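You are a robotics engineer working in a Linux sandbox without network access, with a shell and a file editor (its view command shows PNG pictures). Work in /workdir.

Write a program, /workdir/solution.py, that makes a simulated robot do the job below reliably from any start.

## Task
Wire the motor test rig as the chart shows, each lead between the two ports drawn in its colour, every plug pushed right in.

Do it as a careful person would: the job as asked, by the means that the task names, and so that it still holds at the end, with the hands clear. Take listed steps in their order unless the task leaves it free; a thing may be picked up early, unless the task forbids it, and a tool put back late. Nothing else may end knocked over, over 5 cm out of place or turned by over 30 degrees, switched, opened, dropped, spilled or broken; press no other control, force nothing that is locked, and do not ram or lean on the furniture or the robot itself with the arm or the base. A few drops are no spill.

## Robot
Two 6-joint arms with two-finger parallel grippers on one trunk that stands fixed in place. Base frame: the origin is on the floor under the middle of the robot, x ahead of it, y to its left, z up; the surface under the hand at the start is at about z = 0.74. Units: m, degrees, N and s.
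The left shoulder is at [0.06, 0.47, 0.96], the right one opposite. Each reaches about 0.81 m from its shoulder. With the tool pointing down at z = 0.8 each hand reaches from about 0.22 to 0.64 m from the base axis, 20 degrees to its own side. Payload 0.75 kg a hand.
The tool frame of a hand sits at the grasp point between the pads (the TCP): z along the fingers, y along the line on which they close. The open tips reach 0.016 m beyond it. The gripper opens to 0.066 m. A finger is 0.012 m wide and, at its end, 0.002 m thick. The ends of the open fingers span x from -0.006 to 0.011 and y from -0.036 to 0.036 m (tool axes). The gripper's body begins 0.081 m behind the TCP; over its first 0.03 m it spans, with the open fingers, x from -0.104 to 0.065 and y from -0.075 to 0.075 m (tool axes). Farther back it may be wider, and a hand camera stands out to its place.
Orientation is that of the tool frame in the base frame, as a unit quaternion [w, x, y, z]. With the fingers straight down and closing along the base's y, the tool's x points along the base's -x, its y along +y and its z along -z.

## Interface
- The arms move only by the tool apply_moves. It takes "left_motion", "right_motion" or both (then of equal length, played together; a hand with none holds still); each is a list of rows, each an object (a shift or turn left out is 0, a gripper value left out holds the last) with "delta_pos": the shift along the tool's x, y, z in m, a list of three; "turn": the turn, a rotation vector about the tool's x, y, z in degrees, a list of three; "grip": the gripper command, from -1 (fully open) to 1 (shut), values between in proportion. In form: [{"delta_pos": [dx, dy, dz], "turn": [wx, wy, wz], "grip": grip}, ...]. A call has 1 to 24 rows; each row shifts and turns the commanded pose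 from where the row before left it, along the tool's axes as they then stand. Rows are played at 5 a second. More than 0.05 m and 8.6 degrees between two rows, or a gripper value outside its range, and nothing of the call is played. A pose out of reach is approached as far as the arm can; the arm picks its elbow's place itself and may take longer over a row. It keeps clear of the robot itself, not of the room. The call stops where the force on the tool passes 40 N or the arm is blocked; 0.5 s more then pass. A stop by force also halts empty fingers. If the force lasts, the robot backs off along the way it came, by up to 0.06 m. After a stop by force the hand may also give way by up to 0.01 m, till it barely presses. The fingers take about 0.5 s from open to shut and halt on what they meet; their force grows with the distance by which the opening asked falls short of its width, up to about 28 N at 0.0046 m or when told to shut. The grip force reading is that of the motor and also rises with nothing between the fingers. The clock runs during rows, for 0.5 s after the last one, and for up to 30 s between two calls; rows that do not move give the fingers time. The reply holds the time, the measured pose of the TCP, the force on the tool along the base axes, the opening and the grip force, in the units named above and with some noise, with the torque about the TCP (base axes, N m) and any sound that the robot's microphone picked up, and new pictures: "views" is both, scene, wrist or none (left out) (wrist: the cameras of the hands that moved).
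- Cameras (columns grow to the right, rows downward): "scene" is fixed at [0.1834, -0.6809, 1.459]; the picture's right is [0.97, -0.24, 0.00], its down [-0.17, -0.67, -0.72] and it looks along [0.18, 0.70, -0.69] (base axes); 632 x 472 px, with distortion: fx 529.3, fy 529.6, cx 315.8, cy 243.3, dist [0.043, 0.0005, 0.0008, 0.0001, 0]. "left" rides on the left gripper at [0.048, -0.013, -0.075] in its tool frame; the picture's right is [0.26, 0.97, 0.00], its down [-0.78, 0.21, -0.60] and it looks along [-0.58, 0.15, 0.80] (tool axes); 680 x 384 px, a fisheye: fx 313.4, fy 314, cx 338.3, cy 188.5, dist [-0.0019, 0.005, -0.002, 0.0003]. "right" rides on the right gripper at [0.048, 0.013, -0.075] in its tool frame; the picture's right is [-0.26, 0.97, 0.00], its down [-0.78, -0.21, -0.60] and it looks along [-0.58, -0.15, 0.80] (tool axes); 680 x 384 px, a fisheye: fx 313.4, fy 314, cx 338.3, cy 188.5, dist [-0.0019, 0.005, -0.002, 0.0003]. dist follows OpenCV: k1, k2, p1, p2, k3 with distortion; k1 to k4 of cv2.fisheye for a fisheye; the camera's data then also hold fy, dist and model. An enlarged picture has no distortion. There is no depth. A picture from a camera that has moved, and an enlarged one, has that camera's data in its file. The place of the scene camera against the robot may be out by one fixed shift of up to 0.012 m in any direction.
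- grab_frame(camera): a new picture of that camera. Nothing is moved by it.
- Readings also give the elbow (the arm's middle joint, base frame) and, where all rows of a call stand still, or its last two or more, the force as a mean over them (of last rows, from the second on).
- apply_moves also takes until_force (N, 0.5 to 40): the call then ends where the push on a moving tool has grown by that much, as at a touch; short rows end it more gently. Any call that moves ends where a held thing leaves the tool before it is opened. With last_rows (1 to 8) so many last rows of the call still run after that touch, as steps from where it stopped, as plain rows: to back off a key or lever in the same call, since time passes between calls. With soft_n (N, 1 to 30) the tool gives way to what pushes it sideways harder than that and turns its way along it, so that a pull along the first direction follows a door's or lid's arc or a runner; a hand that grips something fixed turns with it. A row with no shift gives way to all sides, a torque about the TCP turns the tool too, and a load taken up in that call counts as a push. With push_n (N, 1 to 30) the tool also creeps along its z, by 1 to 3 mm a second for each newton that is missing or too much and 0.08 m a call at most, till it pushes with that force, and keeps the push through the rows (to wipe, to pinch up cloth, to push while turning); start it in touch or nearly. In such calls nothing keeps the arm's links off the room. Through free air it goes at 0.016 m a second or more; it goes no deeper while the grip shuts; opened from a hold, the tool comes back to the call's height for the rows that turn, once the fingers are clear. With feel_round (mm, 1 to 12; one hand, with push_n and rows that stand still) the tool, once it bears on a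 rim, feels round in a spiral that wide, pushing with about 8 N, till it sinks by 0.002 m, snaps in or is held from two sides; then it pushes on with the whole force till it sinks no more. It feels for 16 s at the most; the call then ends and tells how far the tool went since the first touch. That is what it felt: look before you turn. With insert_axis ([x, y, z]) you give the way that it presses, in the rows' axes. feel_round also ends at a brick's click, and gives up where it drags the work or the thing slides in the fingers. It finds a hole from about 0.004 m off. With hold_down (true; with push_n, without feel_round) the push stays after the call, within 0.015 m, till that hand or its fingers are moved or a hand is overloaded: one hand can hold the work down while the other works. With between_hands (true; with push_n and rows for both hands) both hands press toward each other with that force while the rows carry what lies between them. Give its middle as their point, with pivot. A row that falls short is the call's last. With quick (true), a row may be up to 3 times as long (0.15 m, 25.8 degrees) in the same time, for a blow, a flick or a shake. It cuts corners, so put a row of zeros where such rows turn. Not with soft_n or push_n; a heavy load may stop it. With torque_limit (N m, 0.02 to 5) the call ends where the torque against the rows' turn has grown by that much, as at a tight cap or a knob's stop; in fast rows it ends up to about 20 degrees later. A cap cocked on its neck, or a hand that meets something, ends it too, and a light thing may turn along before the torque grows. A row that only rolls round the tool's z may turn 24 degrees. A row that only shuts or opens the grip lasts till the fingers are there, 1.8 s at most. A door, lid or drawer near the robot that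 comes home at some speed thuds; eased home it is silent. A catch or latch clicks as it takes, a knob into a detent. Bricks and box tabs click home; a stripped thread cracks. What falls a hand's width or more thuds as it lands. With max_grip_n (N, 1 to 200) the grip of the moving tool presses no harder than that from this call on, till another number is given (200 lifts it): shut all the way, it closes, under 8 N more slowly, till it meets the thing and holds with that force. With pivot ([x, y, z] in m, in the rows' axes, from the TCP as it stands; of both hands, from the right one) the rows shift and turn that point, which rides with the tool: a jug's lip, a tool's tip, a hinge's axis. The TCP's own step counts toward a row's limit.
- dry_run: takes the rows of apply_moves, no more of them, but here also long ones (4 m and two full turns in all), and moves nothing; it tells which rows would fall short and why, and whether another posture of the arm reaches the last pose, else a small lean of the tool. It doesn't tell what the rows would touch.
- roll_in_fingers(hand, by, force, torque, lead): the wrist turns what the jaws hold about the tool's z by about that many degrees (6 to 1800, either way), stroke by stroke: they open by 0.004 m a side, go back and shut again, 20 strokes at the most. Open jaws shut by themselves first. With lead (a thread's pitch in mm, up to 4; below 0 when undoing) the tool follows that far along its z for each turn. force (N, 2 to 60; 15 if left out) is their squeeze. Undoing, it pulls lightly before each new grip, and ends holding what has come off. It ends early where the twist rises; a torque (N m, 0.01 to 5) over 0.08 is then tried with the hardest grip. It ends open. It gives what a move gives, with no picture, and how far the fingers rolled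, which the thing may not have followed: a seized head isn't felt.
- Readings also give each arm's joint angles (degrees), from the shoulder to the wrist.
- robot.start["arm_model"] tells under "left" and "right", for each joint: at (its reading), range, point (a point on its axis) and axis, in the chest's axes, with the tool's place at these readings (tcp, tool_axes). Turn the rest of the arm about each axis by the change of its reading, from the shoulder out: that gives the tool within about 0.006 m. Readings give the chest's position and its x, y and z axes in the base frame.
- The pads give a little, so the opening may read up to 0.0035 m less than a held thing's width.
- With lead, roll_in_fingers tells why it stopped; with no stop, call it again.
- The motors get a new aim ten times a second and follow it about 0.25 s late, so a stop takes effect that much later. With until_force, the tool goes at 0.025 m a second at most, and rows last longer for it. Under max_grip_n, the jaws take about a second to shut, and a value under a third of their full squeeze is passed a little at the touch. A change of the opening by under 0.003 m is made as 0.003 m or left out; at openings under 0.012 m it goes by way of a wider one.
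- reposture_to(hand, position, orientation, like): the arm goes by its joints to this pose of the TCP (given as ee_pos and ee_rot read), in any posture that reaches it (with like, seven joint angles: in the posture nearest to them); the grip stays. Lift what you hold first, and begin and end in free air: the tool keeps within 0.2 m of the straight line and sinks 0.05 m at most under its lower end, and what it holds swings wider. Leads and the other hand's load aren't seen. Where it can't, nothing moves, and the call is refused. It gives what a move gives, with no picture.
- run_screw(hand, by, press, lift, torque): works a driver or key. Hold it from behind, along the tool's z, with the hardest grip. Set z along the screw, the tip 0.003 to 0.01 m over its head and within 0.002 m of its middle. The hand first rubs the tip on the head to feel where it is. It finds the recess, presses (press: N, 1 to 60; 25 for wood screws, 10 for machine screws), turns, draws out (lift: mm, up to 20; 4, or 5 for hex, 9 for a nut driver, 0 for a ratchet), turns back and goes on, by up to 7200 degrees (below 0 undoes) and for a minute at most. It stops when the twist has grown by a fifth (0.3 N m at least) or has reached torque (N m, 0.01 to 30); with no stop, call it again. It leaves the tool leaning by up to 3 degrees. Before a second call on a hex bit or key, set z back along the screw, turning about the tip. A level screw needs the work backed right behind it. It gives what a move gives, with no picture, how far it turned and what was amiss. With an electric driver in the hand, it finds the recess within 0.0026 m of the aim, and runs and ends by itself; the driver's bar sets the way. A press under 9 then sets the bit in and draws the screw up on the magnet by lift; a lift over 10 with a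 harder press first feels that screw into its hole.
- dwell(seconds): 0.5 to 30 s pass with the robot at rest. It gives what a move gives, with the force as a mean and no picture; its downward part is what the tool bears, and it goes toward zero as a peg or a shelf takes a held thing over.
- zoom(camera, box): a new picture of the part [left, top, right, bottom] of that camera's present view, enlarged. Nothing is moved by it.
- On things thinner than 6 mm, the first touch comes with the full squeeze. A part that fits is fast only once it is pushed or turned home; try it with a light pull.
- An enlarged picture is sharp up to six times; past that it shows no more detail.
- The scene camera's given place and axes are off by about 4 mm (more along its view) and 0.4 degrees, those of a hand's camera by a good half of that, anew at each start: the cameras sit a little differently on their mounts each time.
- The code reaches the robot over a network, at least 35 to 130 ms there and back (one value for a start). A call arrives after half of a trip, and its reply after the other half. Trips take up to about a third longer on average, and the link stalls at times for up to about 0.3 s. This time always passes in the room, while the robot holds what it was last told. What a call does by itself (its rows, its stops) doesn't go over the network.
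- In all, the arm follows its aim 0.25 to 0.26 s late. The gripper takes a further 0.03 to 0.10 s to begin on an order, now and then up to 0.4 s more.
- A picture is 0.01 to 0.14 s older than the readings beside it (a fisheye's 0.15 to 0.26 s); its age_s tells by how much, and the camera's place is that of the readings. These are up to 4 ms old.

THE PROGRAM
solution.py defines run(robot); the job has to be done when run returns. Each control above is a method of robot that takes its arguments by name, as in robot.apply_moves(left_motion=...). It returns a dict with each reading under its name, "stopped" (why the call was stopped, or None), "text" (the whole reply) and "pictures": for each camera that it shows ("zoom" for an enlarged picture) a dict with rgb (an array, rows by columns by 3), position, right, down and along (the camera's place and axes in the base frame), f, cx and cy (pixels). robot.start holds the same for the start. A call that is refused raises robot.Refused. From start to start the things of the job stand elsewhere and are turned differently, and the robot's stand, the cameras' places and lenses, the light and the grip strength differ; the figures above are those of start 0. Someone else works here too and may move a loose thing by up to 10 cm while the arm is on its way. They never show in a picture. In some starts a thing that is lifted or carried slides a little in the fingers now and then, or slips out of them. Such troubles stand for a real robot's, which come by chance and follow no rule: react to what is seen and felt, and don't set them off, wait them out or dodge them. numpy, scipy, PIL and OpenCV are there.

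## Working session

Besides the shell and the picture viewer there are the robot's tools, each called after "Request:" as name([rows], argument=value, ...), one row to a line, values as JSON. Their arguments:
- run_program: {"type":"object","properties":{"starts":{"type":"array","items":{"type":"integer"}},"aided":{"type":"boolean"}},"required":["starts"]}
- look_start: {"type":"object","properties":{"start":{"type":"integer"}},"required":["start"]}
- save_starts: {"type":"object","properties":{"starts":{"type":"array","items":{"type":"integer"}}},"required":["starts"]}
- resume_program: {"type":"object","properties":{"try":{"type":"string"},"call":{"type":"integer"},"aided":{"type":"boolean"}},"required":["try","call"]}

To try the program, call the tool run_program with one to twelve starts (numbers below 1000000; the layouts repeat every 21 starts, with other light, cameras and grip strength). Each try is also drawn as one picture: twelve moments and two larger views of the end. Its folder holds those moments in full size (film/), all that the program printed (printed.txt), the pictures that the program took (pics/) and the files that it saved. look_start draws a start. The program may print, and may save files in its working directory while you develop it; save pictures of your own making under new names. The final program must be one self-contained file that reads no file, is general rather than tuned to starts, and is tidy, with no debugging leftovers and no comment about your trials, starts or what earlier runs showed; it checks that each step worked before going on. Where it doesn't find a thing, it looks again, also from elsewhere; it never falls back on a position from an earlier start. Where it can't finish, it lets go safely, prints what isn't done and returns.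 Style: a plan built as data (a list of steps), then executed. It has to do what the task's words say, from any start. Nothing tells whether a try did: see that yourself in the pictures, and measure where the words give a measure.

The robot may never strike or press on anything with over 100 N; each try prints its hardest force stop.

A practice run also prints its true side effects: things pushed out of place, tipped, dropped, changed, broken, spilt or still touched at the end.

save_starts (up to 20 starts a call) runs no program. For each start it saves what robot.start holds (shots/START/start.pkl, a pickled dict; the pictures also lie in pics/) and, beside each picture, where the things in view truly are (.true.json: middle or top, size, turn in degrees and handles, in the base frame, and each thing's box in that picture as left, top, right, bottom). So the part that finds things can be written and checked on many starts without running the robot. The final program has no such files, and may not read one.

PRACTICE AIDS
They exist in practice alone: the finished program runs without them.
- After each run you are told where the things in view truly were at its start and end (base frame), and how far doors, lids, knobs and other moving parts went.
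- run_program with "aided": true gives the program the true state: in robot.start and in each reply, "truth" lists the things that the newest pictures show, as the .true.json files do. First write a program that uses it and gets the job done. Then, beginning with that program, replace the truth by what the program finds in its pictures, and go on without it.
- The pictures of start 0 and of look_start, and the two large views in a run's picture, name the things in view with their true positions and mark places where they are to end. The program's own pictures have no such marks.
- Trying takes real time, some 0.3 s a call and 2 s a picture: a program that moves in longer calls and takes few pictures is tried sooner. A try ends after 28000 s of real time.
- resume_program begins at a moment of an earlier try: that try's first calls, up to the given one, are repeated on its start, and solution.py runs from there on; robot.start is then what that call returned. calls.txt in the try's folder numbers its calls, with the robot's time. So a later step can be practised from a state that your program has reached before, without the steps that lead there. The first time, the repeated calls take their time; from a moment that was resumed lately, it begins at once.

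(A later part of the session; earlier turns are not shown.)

```bash
cd /workdir && cat src/c_arm.py src/f_plan.py && cat dev.py build.sh inj.py
```

```text
# ---------------------------------------------------------------- arms

JOINTS = [0, 1, 3, 4, 5, 6]  # the third joint reading belongs to no joint
JOINT_ERROR = np.radians([1.0, 0.7, 0.9, 2.2, 1.8, 2.2])  # how far a reading is off for good
JOINT_SLACK = np.radians([0.2, 0.06, 0.08, 0.06, 0.09, 0.06])  # and how far from pose to pose
JOINT_STIFFNESS = np.array([160, 90, 400, 80, 190, 14])  # N m per radian
FRAME_FRONT, FRAME_TOP = 0.253, 0.865  # a hand that is lower keeps its heel ahead of the robot's own frame


class Arm:
    """One arm. Poses given to it and taken from it are true ones, with its errors allowed for."""

    def __init__(self, robot, name):
        start, model = robot.start, robot.start["arm_model"][name]
        chest = pose(start["chest position"], np.array(start["chest axes"]).T)
        self.robot, self.name, self.side = robot, name, 1 if name == "left" else -1
        self.model_angles = np.radians(model["at"])[JOINTS]
        self.limits = np.radians(model["range"])[JOINTS]
        self.pivots = placed(chest, model["point"])[JOINTS]
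        self.hinges = unit(np.array(model["axis"])[JOINTS] @ chest[:3, :3].T)
        u, _, v = np.linalg.svd(chest[:3, :3] @ np.array(model["tool_axes"]).T)
        self.model_tool = pose(placed(chest, model["tcp"]), u @ v)
        self.error = np.zeros(9)  # of the six joints, then of the tool's place
        self.slack = np.zeros(6)
        self.lag_bias = np.zeros((2, 6))
        self.rising = np.ones(6, bool)
        self.adrift = True  # whether the commanded pose is known only roughly
        self.heard = ""
        self.read(start)
        self.command = self.forward(self.angles)[0]
        picture = start["pictures"][name]
        self.given_mount = inverse(self.command) @ self.camera_pose(picture)
        self.mount = self.given_mount
        self.finder = View(picture, self.tool, self.mount, self.opening)

    @staticmethod
    def camera_pose(picture):
        u, _, v = np.linalg.svd(np.array([picture["right"], picture["down"], picture["along"]]).T)
        return pose(picture["position"], u @ v)

    def read(self, reply):
        measured = pose_from_reading(reply[self.name + "_ee_pos"], reply[self.name + "_ee_rot"])
        self.angles = self.solve(measured, np.radians(reply[self.name + "_joint angles"])[JOINTS])
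        self.opening = reply[self.name + "_finger_gap"]
        self.heard += reply.get("heard") or ""

    def forward(self, angles):
        """The tool's pose at these joint angles, and its Jacobian."""
        axes, shift, hinges, pivots = np.eye(3), np.zeros(3), [], []
        for hinge, pivot, angle in zip(self.hinges, self.pivots, angles - self.model_angles):
            hinges.append(axes @ hinge)
            pivots.append(axes @ pivot + shift)
            axes = axes @ rotation(hinge * angle)
            shift = pivots[-1] - axes @ pivot
        tool = pose(shift, axes) @ self.model_tool
        return tool, np.c_[np.cross(hinges, tool[:3, 3] - pivots), hinges].T

    def solve(self, target, angles):
        """The joint angles next to the given ones that come nearest to the target."""
        for _ in range(30):
            tool, jacobian = self.forward(angles)
            miss = difference(target, tool)
            if np.abs(miss).max() < 1e-5:
                break
            step = np.linalg.solve(jacobian.T @ jacobian + 1e-5 * np.eye(6), jacobian.T @ miss)
            angles = angles + step * min(1, 0.4 / np.abs(step).max())
        return angles

    def true_pose(self, angles):
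        return self.forward(angles + self.error[:6] + self.slack)[0] @ pose(self.error[6:])

    @property
    def tool(self):
        return self.true_pose(self.angles)

    def angles_for(self, target, near):
        """The joint readings with the tool truly at the target, or None if it gets no nearer than a centimetre."""
        offset = self.error[:6] + self.slack
        angles = self.solve(target @ pose(-self.error[6:]), near + offset) - offset
        angles = np.clip(angles, self.limits[:, 0] + 0.03, self.limits[:, 1] - 0.03)
        return angles if (np.abs(difference(target, self.true_pose(angles))) < [0.01] * 3 + [0.05] * 3).all() else None

    def wrist_reach(self, target):
        """Distance from the shoulder to the wrist with the tool at the target."""
        wrist = placed(target @ inverse(self.model_tool), self.pivots[4])
        return np.linalg.norm(wrist - self.pivots[1])

    def posture(self, target):
        """The joint readings for the target with the elbow up and the wrist untwisted, or None."""
        if self.wrist_reach(target) > 0.59:
            return None
        home, radial = (tool[:3, 3] - self.pivots[1] for tool in (self.model_tool, target))
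        swing = np.arctan2(radial[1], radial[0]) - np.arctan2(home[1], home[0])
        twist = np.arctan2(-target[0, 1], target[1, 1]) - swing
        near = self.model_angles.copy()
        near[0] += swing * np.sign(self.hinges[0, 2])
        near[5] = (near[5] + twist * np.sign(self.hinges[5, 2]) + np.pi) % (2 * np.pi) - np.pi
        return self.angles_for(target, near)

    def strain(self, target):
        """How awkward a pose is: 0 is easy, over 1 is best avoided, infinite is out of reach."""
        angles = self.posture(target)
        if angles is None or ((angles < self.limits[:, 0] + 0.05) | (angles > self.limits[:, 1] - 0.05)).any():
            return np.inf
        _, _, elbow, _, bend, twist = np.degrees(angles)
        heel = placed(self.forward(angles)[0], -0.065 * Z)
        room = heel[0] - FRAME_FRONT if target[2, 3] < FRAME_TOP else 1
        if room < 0 or elbow > 152:
            return np.inf
        excess = ((self.wrist_reach(target) - 0.53) / 0.04, (28 - bend) / 14, (abs(twist) - 150) / 15,
                  (elbow - 142) / 8, (0.015 - room) / 0.015)
        return (np.maximum(excess, 0) ** 2).sum()

    def lag(self, angles, rising):
        """How far the joints come to rest from their command, by weight and friction."""
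        reach = self.wrist_reach(self.forward(angles)[0])
        when_rising = np.radians([-0.13, -0.15 + 0.75 * reach, 0.0, -0.15, -0.2, -0.1]) + self.lag_bias[1]
        when_falling = np.radians([0.13, 0.55 + 3.95 * reach, 0.5, 0.15, 0.33, 0.1]) + self.lag_bias[0]
        return np.where(rising, when_rising, when_falling)

    def path_to(self, targets, step):
        path, start, angles = [], self.tool, self.angles
        for target in targets:
            way = difference(target, start)
            count = int(max(np.linalg.norm(way[:3]), 0.22 * np.linalg.norm(way[3:])) / step) + 1
            for i in range(1, count + 1):
                angles = self.angles_for(nudged(start, way * i / count), angles)
                if angles is None:
                    raise Setback(f"the {self.name} arm cannot reach")
                path.append(angles)
            start = target
        return path

    def commands_for(self, path):
        """The commands under which the soft joints follow the path."""
        commands, before = [], self.angles
        for angles in path:
            self.rising = np.where(np.abs(angles - before) > 3e-4, angles > before, self.rising)
            commands.append(angles - self.lag(angles, self.rising))
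            before = angles
        return commands

    def move(self, *targets, step=0.025, opening=None, free=True):
        """Go in straight lines through the targets. `free` says that nothing will be touched."""
        path = self.path_to(targets, step)
        self.play(self.commands_for(path), opening=opening)
        if free and not self.adrift:
            miss = np.clip(self.angles - path[-1], -0.012, 0.012)
            self.lag_bias += 0.4 * miss
            self.lag_bias[self.rising.astype(int), range(6)] += 0.2 * miss
            shared = np.clip(self.lag_bias.mean(0), -0.06, 0.06)
            self.lag_bias = shared + np.clip(self.lag_bias - self.lag_bias.mean(0), -0.008, 0.008)

    def push(self, targets, point, start_force, end_force):
        """Pass through the targets while the force exerted at a point of the tool changes to the end force."""
        path = self.path_to(targets, 0.002 if len(targets) == 1 else 0.01)
        path += path[-1:] * (4 - len(path))
        commands = self.commands_for(path)
        for i, (command, angles) in enumerate(zip(commands, path)):
            force = start_force + (end_force - start_force) * min(1, (i + 1) / 4)
            tool, jacobian = self.forward(angles + self.error[:6])
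            command += jacobian.T @ np.r_[force, np.cross(tool[:3, :3] @ point, force)] / JOINT_STIFFNESS
        self.play(commands)

    def play(self, commands, opening=None, rest=1):
        """Set the fingers' opening, then send joint commands as rows, followed by rows of rest."""
        rows, poses, last = [], [], self.command
        if opening is not None:
            rows, poses = [{"grip": 1 - 2 * opening / FULL_OPENING}], [last]
        for angles in commands:
            way, start = difference(self.forward(angles)[0], last), last
            count = int(max(np.linalg.norm(way[:3]) / 0.047, np.linalg.norm(way[3:]) / 0.14)) + 1
            for i in range(1, count + 1):
                following = nudged(start, way * i / count)
                change = inverse(last) @ following
                rows.append({"delta_pos": change[:3, 3].tolist(),
                             "turn": np.degrees(rotation_vector(change[:3, :3])).tolist()})
                poses.append(following)
                last = following
        rows += [{} for _ in range(rest)]
        poses += [last] * rest
        for first in range(0, len(rows), 24):
            reply = self.robot.apply_moves(**{self.name + "_motion": rows[first:first + 24]})
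            self.read(reply)
            self.command = poses[first:first + 24][-1]
            if reply["stopped"] or "out of reach" in reply["text"]:
                lag = 0 if reply["stopped"] else self.lag(self.angles, self.rising)
                self.command, self.adrift = self.forward(self.angles - lag)[0], True
                raise Setback(f"the {self.name} arm was stopped: {reply['stopped'] or 'out of reach'}")

    def settle_command(self):
        """In free air, command the present pose outright, so that later rows start from a known one."""
        here, like = self.forward(self.angles)[0], np.insert(np.degrees(self.angles), 2, 0)
        try:
            reply = self.robot.reposture_to(hand=self.name, position=here[:3, 3].tolist(),
                                            orientation=quaternion_of(here), like=like.tolist())
        except self.robot.Refused:
            return
        self.read(reply)
        self.command, self.adrift = here, bool(reply["stopped"])

    def grip(self, opening):
        self.play([], opening=opening, rest=2)

    def look(self, point=None, half_width=None):
        """A picture of this hand's camera: the whole one, or enlarged about a point."""
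        if point is None:
            picture = self.robot.grab_frame(camera=self.name)["pictures"][self.name]
        else:
            self.finder.mount = self.mount
            self.finder.set_tool(self.tool)
            size = np.array(self.finder.rgb.shape[1::-1])
            half = min(half_width / self.finder.pixel_size(point), size[1] / 2)
            middle = np.clip(self.finder.project(point), half, size - half)
            box = np.r_[middle - half, middle + half].round().astype(int).tolist()
            picture = self.robot.zoom(camera=self.name, box=box)["pictures"]["zoom"]
        self.angles = self.solve(self.camera_pose(picture) @ inverse(self.given_mount), self.angles)
        return View(picture, self.tool, self.mount, self.opening)


# ---------------------------------------------------------------- the rig as a landmark

class Rig:
    """Kalman filter over the rig's place (x, y, heading) and both arms' errors."""

    def __init__(self, arms):
        self.state = np.r_[0.5, 0.05, 0.0, np.zeros(18)]
        self.covariance = np.diag(np.r_[0.2, 0.3, 0.15, np.tile(np.r_[JOINT_ERROR, [0.0015] * 3], 2)] ** 2)
        self.share = {arm: slice(3 + 9 * i, 12 + 9 * i) for i, arm in enumerate(arms)}

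    @property
    def frame(self):
        """At table height under the controller's middle, with x into the panels."""
        return pose([*self.state[:2], TABLE], rotation(Z * self.state[2]))

    def port(self, index):
        return self.frame @ pose([0, -PORT_ACROSS[index], PORT_HEIGHT - TABLE])

    def ring_rows(self, arm, index):
        """How a port's place, as the arm sees it, changes with the state and the joints' slack."""
        tool, jacobian = arm.forward(arm.angles + arm.error[:6] + arm.slack)
        place = self.port(index)[:3, 3]
        by_joint = -jacobian[:3] - np.cross(jacobian[3:].T, place - tool[:3, 3]).T
        rows = np.zeros((3, len(self.state) + 6))
        rows[:, :3] = np.c_[X, Y, np.cross(Z, place - self.frame[:3, 3])]
        rows[:, self.share[arm]] = np.c_[by_joint, -tool[:3, :3]]
        rows[:, -6:] = by_joint
        return rows

    def covariance_with_slack(self):
        covariance = np.diag(np.r_[0 * self.state, JOINT_SLACK ** 2])
        covariance[:-6, :-6] = self.covariance
        return covariance

    def observe(self, arm, view, ports=range(len(PORTS)), solids=()):
        """Measure the rings in a new picture and learn from them; returns the ports seen."""
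        covariance = self.covariance_with_slack()
        rows = {index: self.ring_rows(arm, index) for index in ports}
        doubt = {index: np.sqrt(np.diag(row @ covariance @ row.T)[1:].max()) for index, row in rows.items()}
        places = [self.port(index)[:3, 3] for index in range(len(PORTS))]
        if min(doubt.values(), default=0) > 0.004:
            places = find_port_row(view, np.array(places), 0.005 + 3 * np.array(list(doubt.values())).max())
            if places is None:
                return []
            doubt = dict.fromkeys(ports, 0.001)
        rings = {}
        for index in ports:
            if doubt[index] < 0.005 and view.shows(places[index], -0.03):
                ring = measure_ring(view, places[index], self.frame[:3, :3], 0.002 + 2 * doubt[index], solids)
                if ring:
                    to_tool = inverse(view.tool)
                    rings[index] = placed(to_tool, ring[0]), to_tool[:3, :3] @ ring[1] @ view.tool[:3, :3]
        while rings:
            worst = self.learn(arm, rings)
            if worst is None:
                break
            del rings[worst]
        view.set_tool(arm.tool)
        return list(rings)

    def learn(self, arm, rings):
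        """Update the filter, unless a ring does not fit: then only say which it is."""
        before, slack = np.r_[self.state, np.zeros(6)], arm.slack
        prior = np.linalg.inv(self.covariance_with_slack())
        estimate = before
        for _ in range(5):
            self.adopt(arm, estimate)
            information, pull, misfit = prior.copy(), prior @ (before - estimate), {}
            tool = arm.tool
            for index, (centre, covariance) in rings.items():
                rows = self.ring_rows(arm, index)
                weight = np.linalg.inv(tool[:3, :3] @ covariance @ tool[:3, :3].T)
                miss = placed(tool, centre) - self.port(index)[:3, 3]
                information += rows.T @ weight @ rows
                pull += rows.T @ weight @ miss
                misfit[index] = miss @ weight @ miss
            estimate = estimate + np.linalg.solve(information, pull)
        worst = max(misfit, key=misfit.get)
        if misfit[worst] > 25 or (estimate - before) @ prior @ (estimate - before) > 60:
            self.adopt(arm, np.r_[before[:-6], slack])
            return worst
        self.adopt(arm, estimate)
        self.covariance = np.linalg.inv(information)[:-6, :-6]
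        return None

    def adopt(self, arm, estimate):
        self.state, arm.slack = estimate[:-6], estimate[-6:]
        for each, share in self.share.items():
            each.error = self.state[share]


# ---------------------------------------------------------------- the plan

def lead_order(job):
    """The order of the leads in which the fewest loose plugs come to lie under finished leads."""
    def covers(first, later):
        left, right = (job.rig.port(port)[1, 3] for port in job.wiring[first])
        return sum(ramp(max(plug[1, 3] - left, right - plug[1, 3]), 0.04, 0) for plug in job.loose[later]) ** 2

    cover = {pair: covers(*pair) for pair in itertools.permutations(job.wiring, 2)}
    return min(itertools.permutations(job.wiring),
               key=lambda order: sum(cover[pair] for pair in itertools.combinations(order, 2)))


def execute(robot, step, tries=1):
    """Carry out a step, which is an action and its arguments; returns whether it worked."""
    action, *arguments = step
    for _ in range(tries):
        try:
            action(*arguments)
            return True
        except (Setback, robot.Refused) as setback:
            print(f"{action.__name__}: {setback}")
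    return False


def run(robot):
    job = Job(robot)
    left, right = job.arms
    preparation = [(job.find_camera, right), (job.calibrate, right), (job.find_camera, left), (job.calibrate, left),
                   (job.read_chart,), (job.survey,)]
    prepared = all(execute(robot, step, tries=3) for step in preparation)
    if prepared:
        wiring = [(job.wire, colour) for colour in lead_order(job)]
        checks = [(job.wire, colour) for colour in sorted(job.wiring, key=job.wiring.get)]
        for step in wiring + 3 * checks:
            execute(robot, step)
    for step in [(job.stand_clear, left), (job.stand_clear, right)]:
        execute(robot, step, tries=3)
    undone = [colour for colour in COLOURS if not prepared or not job.seated.issuperset(job.wiring[colour])]
    print(f"Not done: the leads {', '.join(undone)}." if undone else "All leads are wired as the chart shows.")

# ======== development only
import pickle, time, traceback, builtins, sys
np.set_printoptions(precision=4,suppress=True,linewidth=200)
REC=[]; MOVES=[]; LOG=open('log.txt','w'); CALLS=[0]
def log(*a): builtins.print(f'[p{len(REC)-1} c{CALLS[0]}]',*a,file=LOG,flush=True)
def print(*a): log('!!',*a)
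def mm(v): return (np.asarray(v)*1000).round(1)
def dg(v): return np.degrees(v).round(1)
def pl(p): return f'{mm(p[:3,3])} {heading_of(p):.0f}'
def wrap(cls,name,before=None,after=None):
    f=getattr(cls,name)
    def g(self,*a,**k):
        if before: before(self,*a,**k)
        r=f(self,*a,**k)
        if after: after(self,r,*a,**k)
        return r
    setattr(cls,name,g)
def caller(n=3): return [f.name for f in traceback.extract_stack() if f.name not in('g','look','fit_plug','play','<lambda>','caller','observe')][-1]
_look=Arm.look
def look(self,point=None,half_width=None):
    v=_look(self,point,half_width); v.rec=dict(rgb=cv2.imencode('.jpg',v.rgb,[cv2.IMWRITE_JPEG_QUALITY,97,cv2.IMWRITE_JPEG_SAMPLING_FACTOR,cv2.IMWRITE_JPEG_SAMPLING_FACTOR_444])[1],focal=v.focal,middle=v.middle,lens=v.lens,mount=v.mount,opening=v.opening,tool=v.tool,arm=self.name,
        by=caller(),fits=[],rings=[],angles=self.angles,rising=self.rising,call=CALLS[0],point=point); REC.append(v.rec); return v
Arm.look=look
_fit=fit_plug
def fit_plug(view,colour,guess,spread,*a,**k):
    r=_fit(view,colour,guess,spread,*a,**k); view.rec['fits'].append((colour,view.tool,guess,spread,r.pose,r.score,caller())); return r
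_obs=Rig.observe
def observe(self,arm,view,*a,**k):
    r=_obs(self,arm,view,*a,**k); view.rec.update(tool=view.tool,rig=self.frame,seen=r,slack=arm.slack); return r
Rig.observe=observe
_ring=measure_ring
def measure_ring(view,centre,axes,*a,**k):
    r=_ring(view,centre,axes,*a,**k); view.rec['rings'].append((view.tool,centre,axes,r)); return r
_read=Arm.read
def read(self,reply):
    _read(self,reply); self.reply={k:v for k,v in reply.items() if k!='pictures'}; self.force=np.round(reply[self.name+'_contact_force'])
    self.last=reply.get('heard') or ''
    if self.last and self.last!='snap': log('heard',self.last)
Arm.read=read
_play=Arm.play
def play(self,commands,*a,**k):
    q0=self.angles
    try: return _play(self,commands,*a,**k)
    finally: MOVES.append(dict(arm=self.name,q0=q0,q=self.angles,qc=self.solve(self.command,self.angles),rising=self.rising,bias=self.lag_bias.copy(),n=len(commands),reply=self.reply,by=[f.name for f in traceback.extract_stack() if f.name!='g'][-4:-1],tool=self.tool,pic=len(REC),call=CALLS[0]))
Arm.play=play
CUR={}
def where(j):
    a=j.working; p=inverse(j.rig.port(CUR['port']))@a.tool@j.hold; return f"tip {mm(placed(p,pin_tip(CUR['colour'])))} rot {dg(rotation_vector(p[:3,:3]))} F {a.force} {a.last}"
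def hs(h): return f'{mm(h[:3,3])} {dg(rotation_vector(h[:3,:3]@leaning(0).T))}'
wrap(Job,'calibrate',after=lambda j,r,a:log('cal',a.name,dg(a.error[:6]),mm(a.error[6:]),j.rig.state[:3]))
wrap(Job,'read_chart',after=lambda j,r:log('chart',j.wiring))
wrap(Job,'survey',after=lambda j,r:[log(c,*[pl(p)+';' for p in j.loose[c]]) for c in COLOURS])
wrap(Job,'wire',before=lambda j,c:(CUR.update(job=j,colour=c),log('=== wire',c)))
wrap(Job,'search',after=lambda j,r,c,*a:log('found',*[pl(p)+';' for p in j.loose[c]]))
wrap(Job,'pick',before=lambda j,g,c,p:log('pick',g.arm.name,g.pitch,g.roll,round(g.cost,1),pl(p)),after=lambda j,r,g,c,p:log(' hold',hs(j.hold),g.arm.opening,'%.2f'%max(f[5] for f in REC[-1]['fits'])))
wrap(Job,'grasp',before=lambda j,g,c,p:log(' style',STYLES.index(g.style)) if g.style!=STYLES[0] else 0)
wrap(Job,'inspect',after=lambda j,r,c,p:log(' inspect',r and mm(placed(inverse(j.rig.port(p)),r[1][:3,3])+X*.014),'%.2f'%max(f[5] for f in REC[-1]['fits']),'port',p,REC[-1]['seen']))
wrap(Job,'pass_across',before=lambda j,*a:log('pass_across'))
wrap(Job,'move_over',before=lambda j,*a:log('move_over'))
wrap(Job,'start_afresh',before=lambda j,*a:log('start_afresh'))
wrap(Job,'hoist',before=lambda j,a,c,l,g:log('hoist',a.name,pl(l),g,0))
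wrap(Job,'plug_in',before=lambda j,a,c,p:(CUR.update(port=p),log('plug_in',p)))
wrap(Job,'rock',before=lambda j,a,c,p,*r:CUR.update(port=p))
wrap(Job,'push_home',after=lambda j,r,a,c,p,*k:j.silent_pushes[p] and log('silent'))
wrap(Job,'lay_down',before=lambda j,a,c,p:log('lay_down',pl(p)))
wrap(Job,'line_up',after=lambda j,r,*a:log(' lined',where(j),hs(j.hold),'%.2f'%max(f[5] for f in REC[-1]['fits']),REC[-1]['seen']))
wrap(Arm,'push',after=lambda a,r,t,p,f0,f1,**k:log('  push %.0f'%np.linalg.norm(f1),where(CUR['job'])))
class Cap(Exception): pass
class Counting:
    def __init__(s,r): s.r=r; s.start=r.start; s.Refused=r.Refused
    def __getattr__(s,n):
        def f(**k):
            CALLS[0]+=1
            if CALLS[0]>1100: raise Cap()
            return getattr(s.r,n)(**k)
        return f
_run=run
def run(robot):
    try: _run(Counting(robot))
    except Exception: log(traceback.format_exc()); builtins.print('CRASH')
    finally:
        j=CUR.get('job'); builtins.print('seated',j and sorted(j.seated)); log('seated',j and len(j.seated)); cv2.imwrite('end.png',robot.zoom(camera='scene',box=[120,80,600,440])['pictures']['zoom']['rgb'][:,:,::-1])
        pickle.dump((robot.start,REC,MOVES),open('rec.pkl','wb')); log('end',MOVES[-1]['reply']['time'])
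#!/bin/bash
cd /workdir; cat src/[a-f]_*.py "$@" > solution.py; python3 -m py_compile solution.py && wc -l solution.py

# ======== injected misses
_rng=np.random.default_rng(1); _lu=Job.line_up; _en=Job.enter
def enter(self,arm,colour,port,roll):
    a=_rng.uniform(0,6.28); off=np.array([0,np.cos(a),np.sin(a)])*.0025
    b=_rng.uniform(0,6.28); off2=np.array([0,np.cos(b),np.sin(b)])*.001
    log(' inject',mm(off),mm(off2))
    sp=self.seat_pose; n=[0]
    arm.move(shifted(sp(port,self.hold,roll,pin_size(colour)[0]+.003),off),step=.006)
    def f(*k):
        n[0]+=1; return shifted(sp(*k),off if n[0]==1 else off2)
    self.seat_pose=f
    try: return _en(self,arm,colour,port,roll)
    finally: del self.seat_pose
Job.enter=enter
```

```bash
cd /workdir && cat src/d_chart.py && sed -n 1,360p src/e_job.py
```

```text
# ---------------------------------------------------------------- the chart

CHART = pose([0.2, 0.025, 0.2], about(Y, 25))  # roughly, in the rig's frame, with x into the board
INKS = {"red": (0.9, 0.33, 0.3), "black": (0.27, 0.27, 0.28), "white": (0.92, 0.92, 0.92),
        "yellow": (0.97, 0.83, 0.3), "green": (0.3, 0.62, 0.38), "blue": (0.33, 0.47, 0.78)}


def wiring_on_chart(view, board):
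    """The two ports of each colour, or None.

    The chart has a row of dots, one for each port from left to right, and from each a
    line in its lead's colour runs down. The board is sampled at a millimetre a pixel.
    """
    width, height = 521, 301
    points = placed(board, grid(-Y, -Z, (width - 1) / 2000, (height - 1) / 2000, 0.001)).reshape(height, width, 3)
    flat = view.sample(points, view.smooth)
    paper = cv2.blur(cv2.dilate(flat, np.ones((21, 21))), (21, 21))
    ink = flat / (paper + 1)
    light = cv2.GaussianBlur(ink.max(-1), (0, 0), 1.2)
    around = np.minimum.reduce([np.roll(light, 9, 1), np.roll(light, -9, 1), np.roll(light, 7, 0)])
    dots = cv2.GaussianBlur(around - light, (0, 0), 1.2)
    below = cv2.blur(np.roll(ink, -12, 0), (3, 5))
    names = np.linalg.norm(below[:, :, None] - np.array(list(INKS.values())), axis=-1).argmin(-1)
    columns, votes = np.arange(width), Counter()
    for level, slope in itertools.product(range(30, height - 30), np.arange(-0.1, 0.101, 0.005)):
        rows = (level + slope * (columns - width // 2)).round().astype(int)
        profile = dots[rows, columns]
        peaks = np.flatnonzero((profile > 0.2) & (profile == cv2.dilate(profile, np.ones((21, 1))).ravel()))
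        lines = names[rows[peaks], peaks]
        if (np.bincount(lines, minlength=len(INKS)) == 2).all():
            votes[tuple(lines)] += 1
    if not votes or max(votes.values()) < max(4, 0.8 * sum(votes.values())):
        return None
    lines = np.array(max(votes, key=votes.get))
    return {colour: tuple(np.flatnonzero(lines == i).tolist()) for i, colour in enumerate(INKS)}

# ---------------------------------------------------------------- the job

TRAVEL_HEIGHT = TABLE + 0.105
CARRY_HEIGHT = TABLE + 0.085
HOIST_HEIGHT = TABLE + 0.42  # a lead that is held here hangs clear of the table
LANDING_REACH = 0.06  # how far beyond the robot's middle an arm can let down a hanging plug
PAD = np.array([0.003, 0.0, 0.0125])  # the spot of the pads that should lie on the plug's axis
WORK_OPENING = 0.022
ENTERED = 0.0038  # depth from which a pin is surely in the hole and not on its rim
SURE = 0.7  # score from which a sighting counts
BEARABLE = 2.0  # cost up to which a plug goes to its port without being laid down on the way
ATTEMPTS = 24

# Views of the ports: distance from the panels, to the arm's own side, over the table; yaw and pitch.
NEAR_VIEWS = ((0.16, 0.12, 0.16, -10, 26), (0.15, 0.2, 0.15, -20, 20), (0.11, 0.14, 0.11, -35, 20),
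              (0.1, 0.08, 0.11, 20, 25))

# Ways to grip: where along the plug, height of the fingertips over its underside, opening
# on the way down. The later ones get past cords and plugs that lie beside or across it.
STYLES = ((-0.002, 0.0025, 0.024), (-0.007, 0.0025, 0.021), (0.003, 0.0025, 0.021),
          (-0.002, 0.005, 0.019), (-0.009, 0.005, 0.019), (0.006, 0.005, 0.019))


@dataclass
class Grip:
    cost: float
    arm: Arm = None
    pitch: float = 20.0
    roll: float = 0.0
    style: tuple = STYLES[0]

    def pose_on(self, plug):
        """The tool's pose for taking the plug."""
        spot, clearance, opening = self.style
        dip = np.clip(-np.degrees(np.arcsin(plug[2, 0])), -15, 15)
        points, upright = hand_points(opening - 0.004), pose(axes=leaning(self.pitch - dip))
        lift = clearance - BODY_HALF_WIDTH - placed(upright, points)[:, 2].min()
        upright = shifted(upright, [-placed(upright, PAD)[0], 0, lift])
        tool = pose(placed(plug, X * spot), about(Z, heading_of(plug)) @ about(X, self.roll)) @ upright
        return shifted(tool, Z * max(0, TABLE + 0.001 - placed(tool, points)[:, 2].min()))


def hand_points(opening):
    """Points on the outside of the fingers and the gripper's body, in the tool frame."""
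    finger = [(x, opening / 2 + thickness, z) for z, *xs, thickness in FINGER_SECTIONS for x in xs]
    body = [(x, y, -0.081) for x in np.linspace(-0.104, 0.065, 7) for y in (0.0, 0.04, 0.075)]
    points = np.array(finger + body)
    return np.r_[points, points * [1, -1, 1]]


def depth_in_fingers(points, opening):
    """How deep the deepest of these points (tool frame) lies in the fingers or between them."""
    x, y, z = points.T
    front, back, thickness = (np.interp(z, FINGER_SECTIONS[:, 0], column) for column in FINGER_SECTIONS.T[1:])
    return np.min([x - front, back - x, opening / 2 + thickness - np.abs(y), FINGER_SECTIONS[-1, 0] - z], 0).max()


def usual_hold(pitch):
    """A plug's pose in the tool frame when it is gripped as intended."""
    return inverse(Grip(0, pitch=pitch).pose_on(lying(0, 0, 0))) @ lying(0, 0, 0)


def levelled(hold):
    """The hold with the plug turned about its pin so that its sides face the fingers."""
    return hold @ pose(axes=about(X, -np.degrees(np.arctan2(hold[1, 2], hold[1, 1]))))


def lying(x, y, heading):
    return pose([x, y, TABLE + BODY_HALF_WIDTH], about(Z, heading))


def over(tool, height):
    return shifted(tool, Z * (height - tool[2, 3]))


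class Job:
    def __init__(self, robot):
        self.robot = robot
        self.arms = Arm(robot, "left"), Arm(robot, "right")
        self.rig = Rig(self.arms)
        self.wiring = {}  # colour -> its two ports
        self.loose = {colour: [] for colour in COLOURS}  # poses of the plugs seen on the table
        self.last_place = {}  # colour -> where to begin a search
        self.seated = set()  # ports whose plug is right in
        self.doubtful = set()  # ports in which there may be a plug that is not right in
        self.silent_pushes = Counter()  # port -> pushes that have not made its plug snap in
        self.working = None
        self.hold = None  # pose of the plug in the working hand, in the tool frame
        self.clutter = None  # round the place that was last looked at
        self.resting_map = None  # of a place where a held plug could be put back
        self.tried = []  # place and style of each grip so far on the present lead
        self.undisturbed = set()  # ports that have been checked since a plug was last handled

    # ---- getting about

    def park(self, arm):
        self.travel(arm, pose([0.33, 0.4 * arm.side, TABLE + 0.24], leaning(0)))

    def stand_clear(self, arm):
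        if arm.opening < FULL_OPENING - 0.004:
            self.release(arm)
        self.park(arm)

    def use(self, arm):
        """Make room for this arm by parking the other."""
        if self.working is not arm:
            self.park(self.arms[arm is self.arms[0]])
            self.working = arm

    def travel(self, arm, target, height=TRAVEL_HEIGHT):
        """Go up, across in front of the rig, and down to the target."""
        start, rig = arm.tool, self.rig.frame
        ends = [over(tool, max(height, tool[2, 3])) for tool in (start, target)]
        if arm.adrift:
            arm.move(ends[0], step=0.012)
            arm.settle_command()
            start = ends[0]
        if distance(start, target) < 0.03 and np.linalg.norm(difference(target, start)[3:]) < 0.2:
            return arm.move(target)
        depths = [placed(inverse(rig), tool[:3, 3])[0] + 0.06 for tool in ends]
        across = ends
        if max(depths) > 0.05 and abs(start[1, 3] - target[1, 3]) > 0.06:
            across = [shifted(tool, -rig[:3, 0] * max(depth, 0)) for tool, depth in zip(ends, depths)]
        posture = arm.posture(target)
        if posture is not None and abs(posture[5] - arm.angles[5]) > 2:
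            middle = (across[0][:3, 3] + across[1][:3, 3]) / 2
            across = [across[0], pose(middle, arm.true_pose((posture + arm.angles) / 2)[:3, :3]), across[1]]
        way = [start, ends[0], *across, ends[1], target]
        arm.move(*[b for a, b in zip(way, way[1:]) if np.abs(difference(b, a)).max() > 0.002])

    def crowding(self, tool, opening):
        """How deep the hand would reach into the rig, the chart or a seated plug."""
        blocks = [((0, -0.265, 0), (0.3, 0.34, 0.092)), ((0.01, -0.11, 0), (0.3, 0.11, 0.107)),
                  ((0.03, -0.222, 0), (0.08, -0.174, 0.16)), ((0.1, -0.265, 0), (0.4, 0.34, 0.5))]
        points = placed(inverse(self.rig.frame) @ tool, hand_points(opening))
        depths = [np.minimum(points - low, high - points).min(1).max() for low, high in blocks]
        if self.seated:
            plugs = [(-along, -PORT_ACROSS[port], PORT_HEIGHT - TABLE)
                     for port in self.seated for along in (0.006, 0.016, 0.026, 0.036)]
            depths.append(depth_in_fingers(placed(inverse(tool) @ self.rig.frame, plugs), opening) + BODY_HALF_WIDTH)
        return max(depths)

    def effort(self, arm, tool):
        """The cost of working at this pose: the arm's strain and the hand's nearness to the rig."""
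        crowding = self.crowding(tool, WORK_OPENING)
        return np.inf if crowding > 0 else arm.strain(tool) + max(0, crowding + 0.006) / 0.003

    # ---- looking

    def find_camera(self, arm):
        """Find where the hand's camera truly sits against the fingers."""
        self.use(arm)
        for y in (0.34, 0.26, 0.42, 0.18, 0.5):
            self.travel(arm, pose([0.34, y * arm.side, TABLE + 0.12], leaning(-10)))
            shift = camera_offset(arm.look(placed(arm.tool, [0, 0, 0.005]), 0.052))
            if shift is not None:
                arm.mount = shifted(arm.given_mount, shift)
                return
        raise Setback(f"the {arm.name} camera does not show its fingers clearly")

    def calibrate(self, arm):
        """Learn the rig's place and the arm's errors from one view of all ports and some near ones."""
        before = self.rig.state.copy(), self.rig.covariance.copy()
        for y, yaw in ((0.06, 0), (0.16, -15), (0.04, 15), (0.25, 0), (0.1, -5)):
            self.travel(arm, pose([0.33, y * arm.side, TABLE + 0.18], about(Z, yaw * arm.side) @ leaning(32)))
            if len(self.rig.observe(arm, arm.look())) >= 7:
                counts = []
                for back, aside, height, turn, pitch in NEAR_VIEWS:
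                    place = [self.rig.state[0] - back, aside * arm.side, TABLE + height]
                    self.travel(arm, pose(place, about(Z, turn * arm.side) @ leaning(pitch)))
                    counts.append(len(self.rig.observe(arm, arm.look())))
                if sorted(counts)[1] >= 3:
                    return
            self.rig.adopt(arm, np.r_[before[0], np.zeros(6)])
            self.rig.covariance = before[1]
        raise Setback(f"the {arm.name} camera does not find the ports")

    def read_chart(self):
        """Point a hand at the chart and note which ports each colour joins."""
        arm = self.working
        middle = placed(self.rig.frame @ CHART, [0, 0, 0])
        for y, height, pitch in ((0.08, 0.22, 79), (0.14, 0.27, 68), (0.03, 0.18, 84), (0.2, 0.2, 72)):
            place = np.array([0.34, y * arm.side, TABLE + height])
            yaw = np.degrees(np.arctan2(middle[1] - place[1], middle[0] - place[0] + 0.07))
            self.travel(arm, pose(place, about(Z, yaw) @ leaning(pitch)))
            self.wiring = wiring_on_chart(arm.look(middle, 0.22), self.rig.frame @ CHART)
            if self.wiring:
                return
        raise Setback("the chart cannot be read")

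    def empty_ports(self):
        return sorted(set(range(len(PORTS))) - self.seated - self.doubtful)

    def free_spots(self, view, spots):
        """Those spots whose line of sight meets neither the rig nor a seated plug."""
        to_rig, free = inverse(self.rig.frame), []
        eye = placed(to_rig, view.eye)
        for spot in spots:
            place = placed(to_rig, spot)
            crossing = eye + (place - eye) * np.clip(-eye[0] / (place - eye)[0], 0, 1)
            if place[0] > -0.004 and any(-0.268 < y < 0.343 for y in (place[1], crossing[1])):
                continue
            plugs = [placed(self.rig.port(i), -X * BODY_HALF_LENGTH) - view.eye for i in self.seated]
            if all(np.linalg.norm(np.cross(plug, unit(spot - view.eye))) > 0.014 for plug in plugs):
                free.append(spot)
        return free

    def look_down(self, point, arms=None):
        """A view of the table round a point, or None if no hand gets there."""
        options = []
        for arm, pitch, yaw in itertools.product(arms or self.arms, (5, -5, 15, 25), (0, 25)):
            axes = pose(axes=about(Z, -yaw * arm.side) @ leaning(pitch))
            ahead = arm.mount[:3, 3] + 0.225 * unit(np.array([-0.42, -0.13 * np.sign(arm.mount[1, 3]), 1]))
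            tool = shifted(axes, [point[0], point[1], TABLE] - placed(axes, ahead))
            tool = over(tool, max(tool[2, 3], TRAVEL_HEIGHT))
            cost = arm.strain(tool) + abs(pitch - 5) / 30 + yaw / 40 + 0.3 * (arm is not self.working)
            options.append((cost + 100 * max(0, self.crowding(tool, FULL_OPENING) + 0.015), arm, tool))
        cost, arm, tool = min(options, key=lambda option: option[0])
        if cost > 5:
            return None
        self.use(arm)
        self.travel(arm, tool)
        if arm.opening < FULL_OPENING - 0.004:
            arm.grip(FULL_OPENING)
        view = arm.look(np.array([point[0] + 0.01, point[1], TABLE]), 0.115)
        self.rig.observe(arm, view, self.empty_ports())
        return view

    def note_plugs(self, point, colours, least=SURE):
        """Look at the table round a point and note the plugs of these colours there."""
        view = self.look_down(point)
        if view and len(colours) == 1:
            self.clutter = self.resting_map = Clutter(view, point)
        for colour in colours if view else ():
            found = find_plugs(view, colour, self.free_spots(view, plug_spots(view, colour, point, 0.17)))
            found = [plug.pose for plug in found if plug.score > least]
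            self.loose[colour] = found + [
                old for old in self.loose[colour]
                if not view.shows(placed(old, [X * 0.035, -X * 0.035]), 0.05).all()
                and all(distance(old, new) > 0.012 for new in found)]

    def survey(self):
        for y in np.arange(0.46, -0.4, -0.12):
            self.note_plugs([self.rig.state[0] - 0.11, y], COLOURS)

    def search(self, colour, radius=np.inf):
        """Look over the table, outwards from where the lead last was, until a loose plug shows."""
        face, middle = self.rig.state[:2]
        start = self.last_place.get(colour, np.array([face - 0.1, middle]))[:2]
        if self.loose[colour]:
            start = np.mean([plug[:2, 3] for plug in self.loose[colour]], 0)
        points = [(face - back, y) for back in (0.07, 0.19) for y in np.arange(-0.56, 0.7, 0.14)]
        points += [(face + 0.05, middle + y) for y in (0.42, -0.35)]
        points = sorted((point for point in points if np.linalg.norm(point - start) < radius),
                        key=lambda point: np.linalg.norm(point - start))
        for least, count in ((SURE, 2), (SURE - 0.15, len(points))):
            for point in [(np.clip(start[0], 0.3, face - 0.07), start[1])] + points[:count]:
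                self.note_plugs(point, [colour], least)
                if self.loose[colour]:
                    return

    def look_closely(self, arm, colour, plug):
        """Find again, from close by, the plug that was last seen at that pose."""
        view = arm.look(plug[:3, 3], 0.07)
        self.rig.observe(arm, view, self.empty_ports())
        self.clutter = Clutter(view, plug[:3, 3])
        spots = self.free_spots(view, plug_spots(view, colour, plug[:3, 3], 0.09))
        found = find_plugs(view, colour, spots, [Sighting(plug, 0.7)])
        found = [each.pose for each in found if each.score > SURE - 0.15]
        if not found:
            raise Setback(f"the {colour} plug is not where it was seen")
        return min(found, key=lambda each: distance(each, plug))

    def measure_hold(self, colour, view, least):
        """Fit the held plug to the picture; if it has slid in the fingers, look for it further off."""
        spread = (0.0015, 0.0005, 0.0015, 0.02, 0.06, 0.02)
        best = fit_plug(view, colour, view.tool @ self.hold, spread)
        if best.score < 0.6:
            for along, up, tilt in itertools.product((-0.004, 0, 0.004), (-0.003, 0, 0.003), (-10, 0, 10)):
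                guess = view.tool @ self.hold @ pose([along, 0, up], about(Y, tilt))
                other = fit_plug(view, colour, guess, spread)
                if other.score > best.score + 0.05:
                    best = other
        if best.score < least:
            raise Setback(f"the {colour} plug is not seen in the fingers")
        self.hold = inverse(view.tool) @ best.pose

    # ---- taking and laying down

    def seat_pose(self, port, hold, roll, gap=0.0):
        """The tool's pose with the held plug in line with the port, short of home by the gap."""
        return self.rig.port(port) @ pose(-X * (BODY_HALF_LENGTH + gap), about(X, roll)) @ inverse(levelled(hold))

    def best_roll(self, arm, port, hold):
        """(cost, degrees) of the least awkward turn about the pin for going into the port."""
        return min((self.effort(arm, self.seat_pose(port, hold, roll)) + (roll / 20) ** 2, roll)
                   for roll in np.arange(0, 25, 6) * -arm.side)

    def server(self, port):
        """The best grip for a plug that is in the port."""
        options = [(self.best_roll(arm, port, usual_hold(20)), arm) for arm in self.arms]
        return min((Grip(cost, arm, roll=roll) for (cost, roll), arm in options), key=lambda grip: grip.cost)

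    def best_grip(self, plug, port=None):
        """The best way to take the plug; if a port is given, so that it can go straight in there."""
        options = [Grip(np.inf)]
        least = 0 if port is None else self.server(port).cost
        for arm, pitch in itertools.product(self.arms, (15, 20, 25, 30) + ((-10, 0, 10) if port is None else ())):
            cost = ((pitch - 20) / 15) ** 2 + (0 if port is None else self.best_roll(arm, port, usual_hold(pitch))[0])
            for roll in (0, -8, 8) if cost < np.inf else ():
                grip = Grip(cost - least + abs(roll) / 8, arm, pitch, roll)
                grip.cost += self.effort(arm, grip.pose_on(plug))
                options.append(grip)
        return min(options, key=lambda grip: grip.cost)

    def best_style(self, grip, plug):
        """(drawback, style) of the style of grip that is least hindered and has not been tried there."""
        def drawback(style):
            spot, clearance, opening = style
            covered = self.clutter.share(plug, (spot - 0.007, spot + 0.007), (0.0095, opening / 2 + 0.004))
            crowded = self.crowding(replace(grip, style=style).pose_on(plug), opening) + 0.003
            repeats = sum(0.3 + (style == other) for place, other in self.tried if distance(place, plug) < 0.008)
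            return (covered * (6 if clearance < 0.004 else 3) + 0.15 * STYLES.index(style) + repeats
                    + max(crowded, 0) / 0.002)

        return min((drawback(style), style) for style in STYLES)

    def forget(self, colour, plug):
        self.loose[colour] = [other for other in self.loose[colour] if distance(other, plug) > 0.011]

    def approach(self, grip, colour, plug):
        """Bring the hand over the plug and choose how to grip it; returns its pose as seen from there."""
        self.use(grip.arm)
        self.forget(colour, plug)
        self.last_place[colour] = plug[:3, 3]
        above = shifted(grip.pose_on(plug), 0.05 * Z - 0.01 * plug[:3, 0])
        while self.crowding(above, FULL_OPENING) > -0.006:
            above = shifted(above, [-0.004, 0, 0.006])
        self.travel(grip.arm, above)
        try:
            seen = self.look_closely(grip.arm, colour, plug)
        except Setback:
            self.tried.append((plug, None))
            raise
        self.forget(colour, seen)
        if distance(seen, plug) > 0.012 or seen[:3, 0] @ plug[:3, 0] < 0.97:
            self.loose[colour].append(seen)
            raise Setback(f"the {colour} plug has moved")
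        grip.style = self.best_style(grip, seen)[1]
        self.tried.append((seen, grip.style))
        return seen

    def grasp(self, grip, colour, plug):
        """Come down on the plug from just above it and shut the fingers on its body."""
        arm, tool = grip.arm, grip.pose_on(plug)
        self.undisturbed.clear()
        arm.move(shifted(tool, 0.028 * Z), step=0.012, opening=grip.style[2])
        arm.move(shifted(tool, 0.011 * Z), step=0.008)
        between = fit_plug(arm.look(plug[:3, 3], 0.036), colour, plug, (0.003, 0.003, 0.002, 0.1, 0.05, 0.06),
                           (0.004, 0.003, 0.002, 0.001, 0.0007))
```

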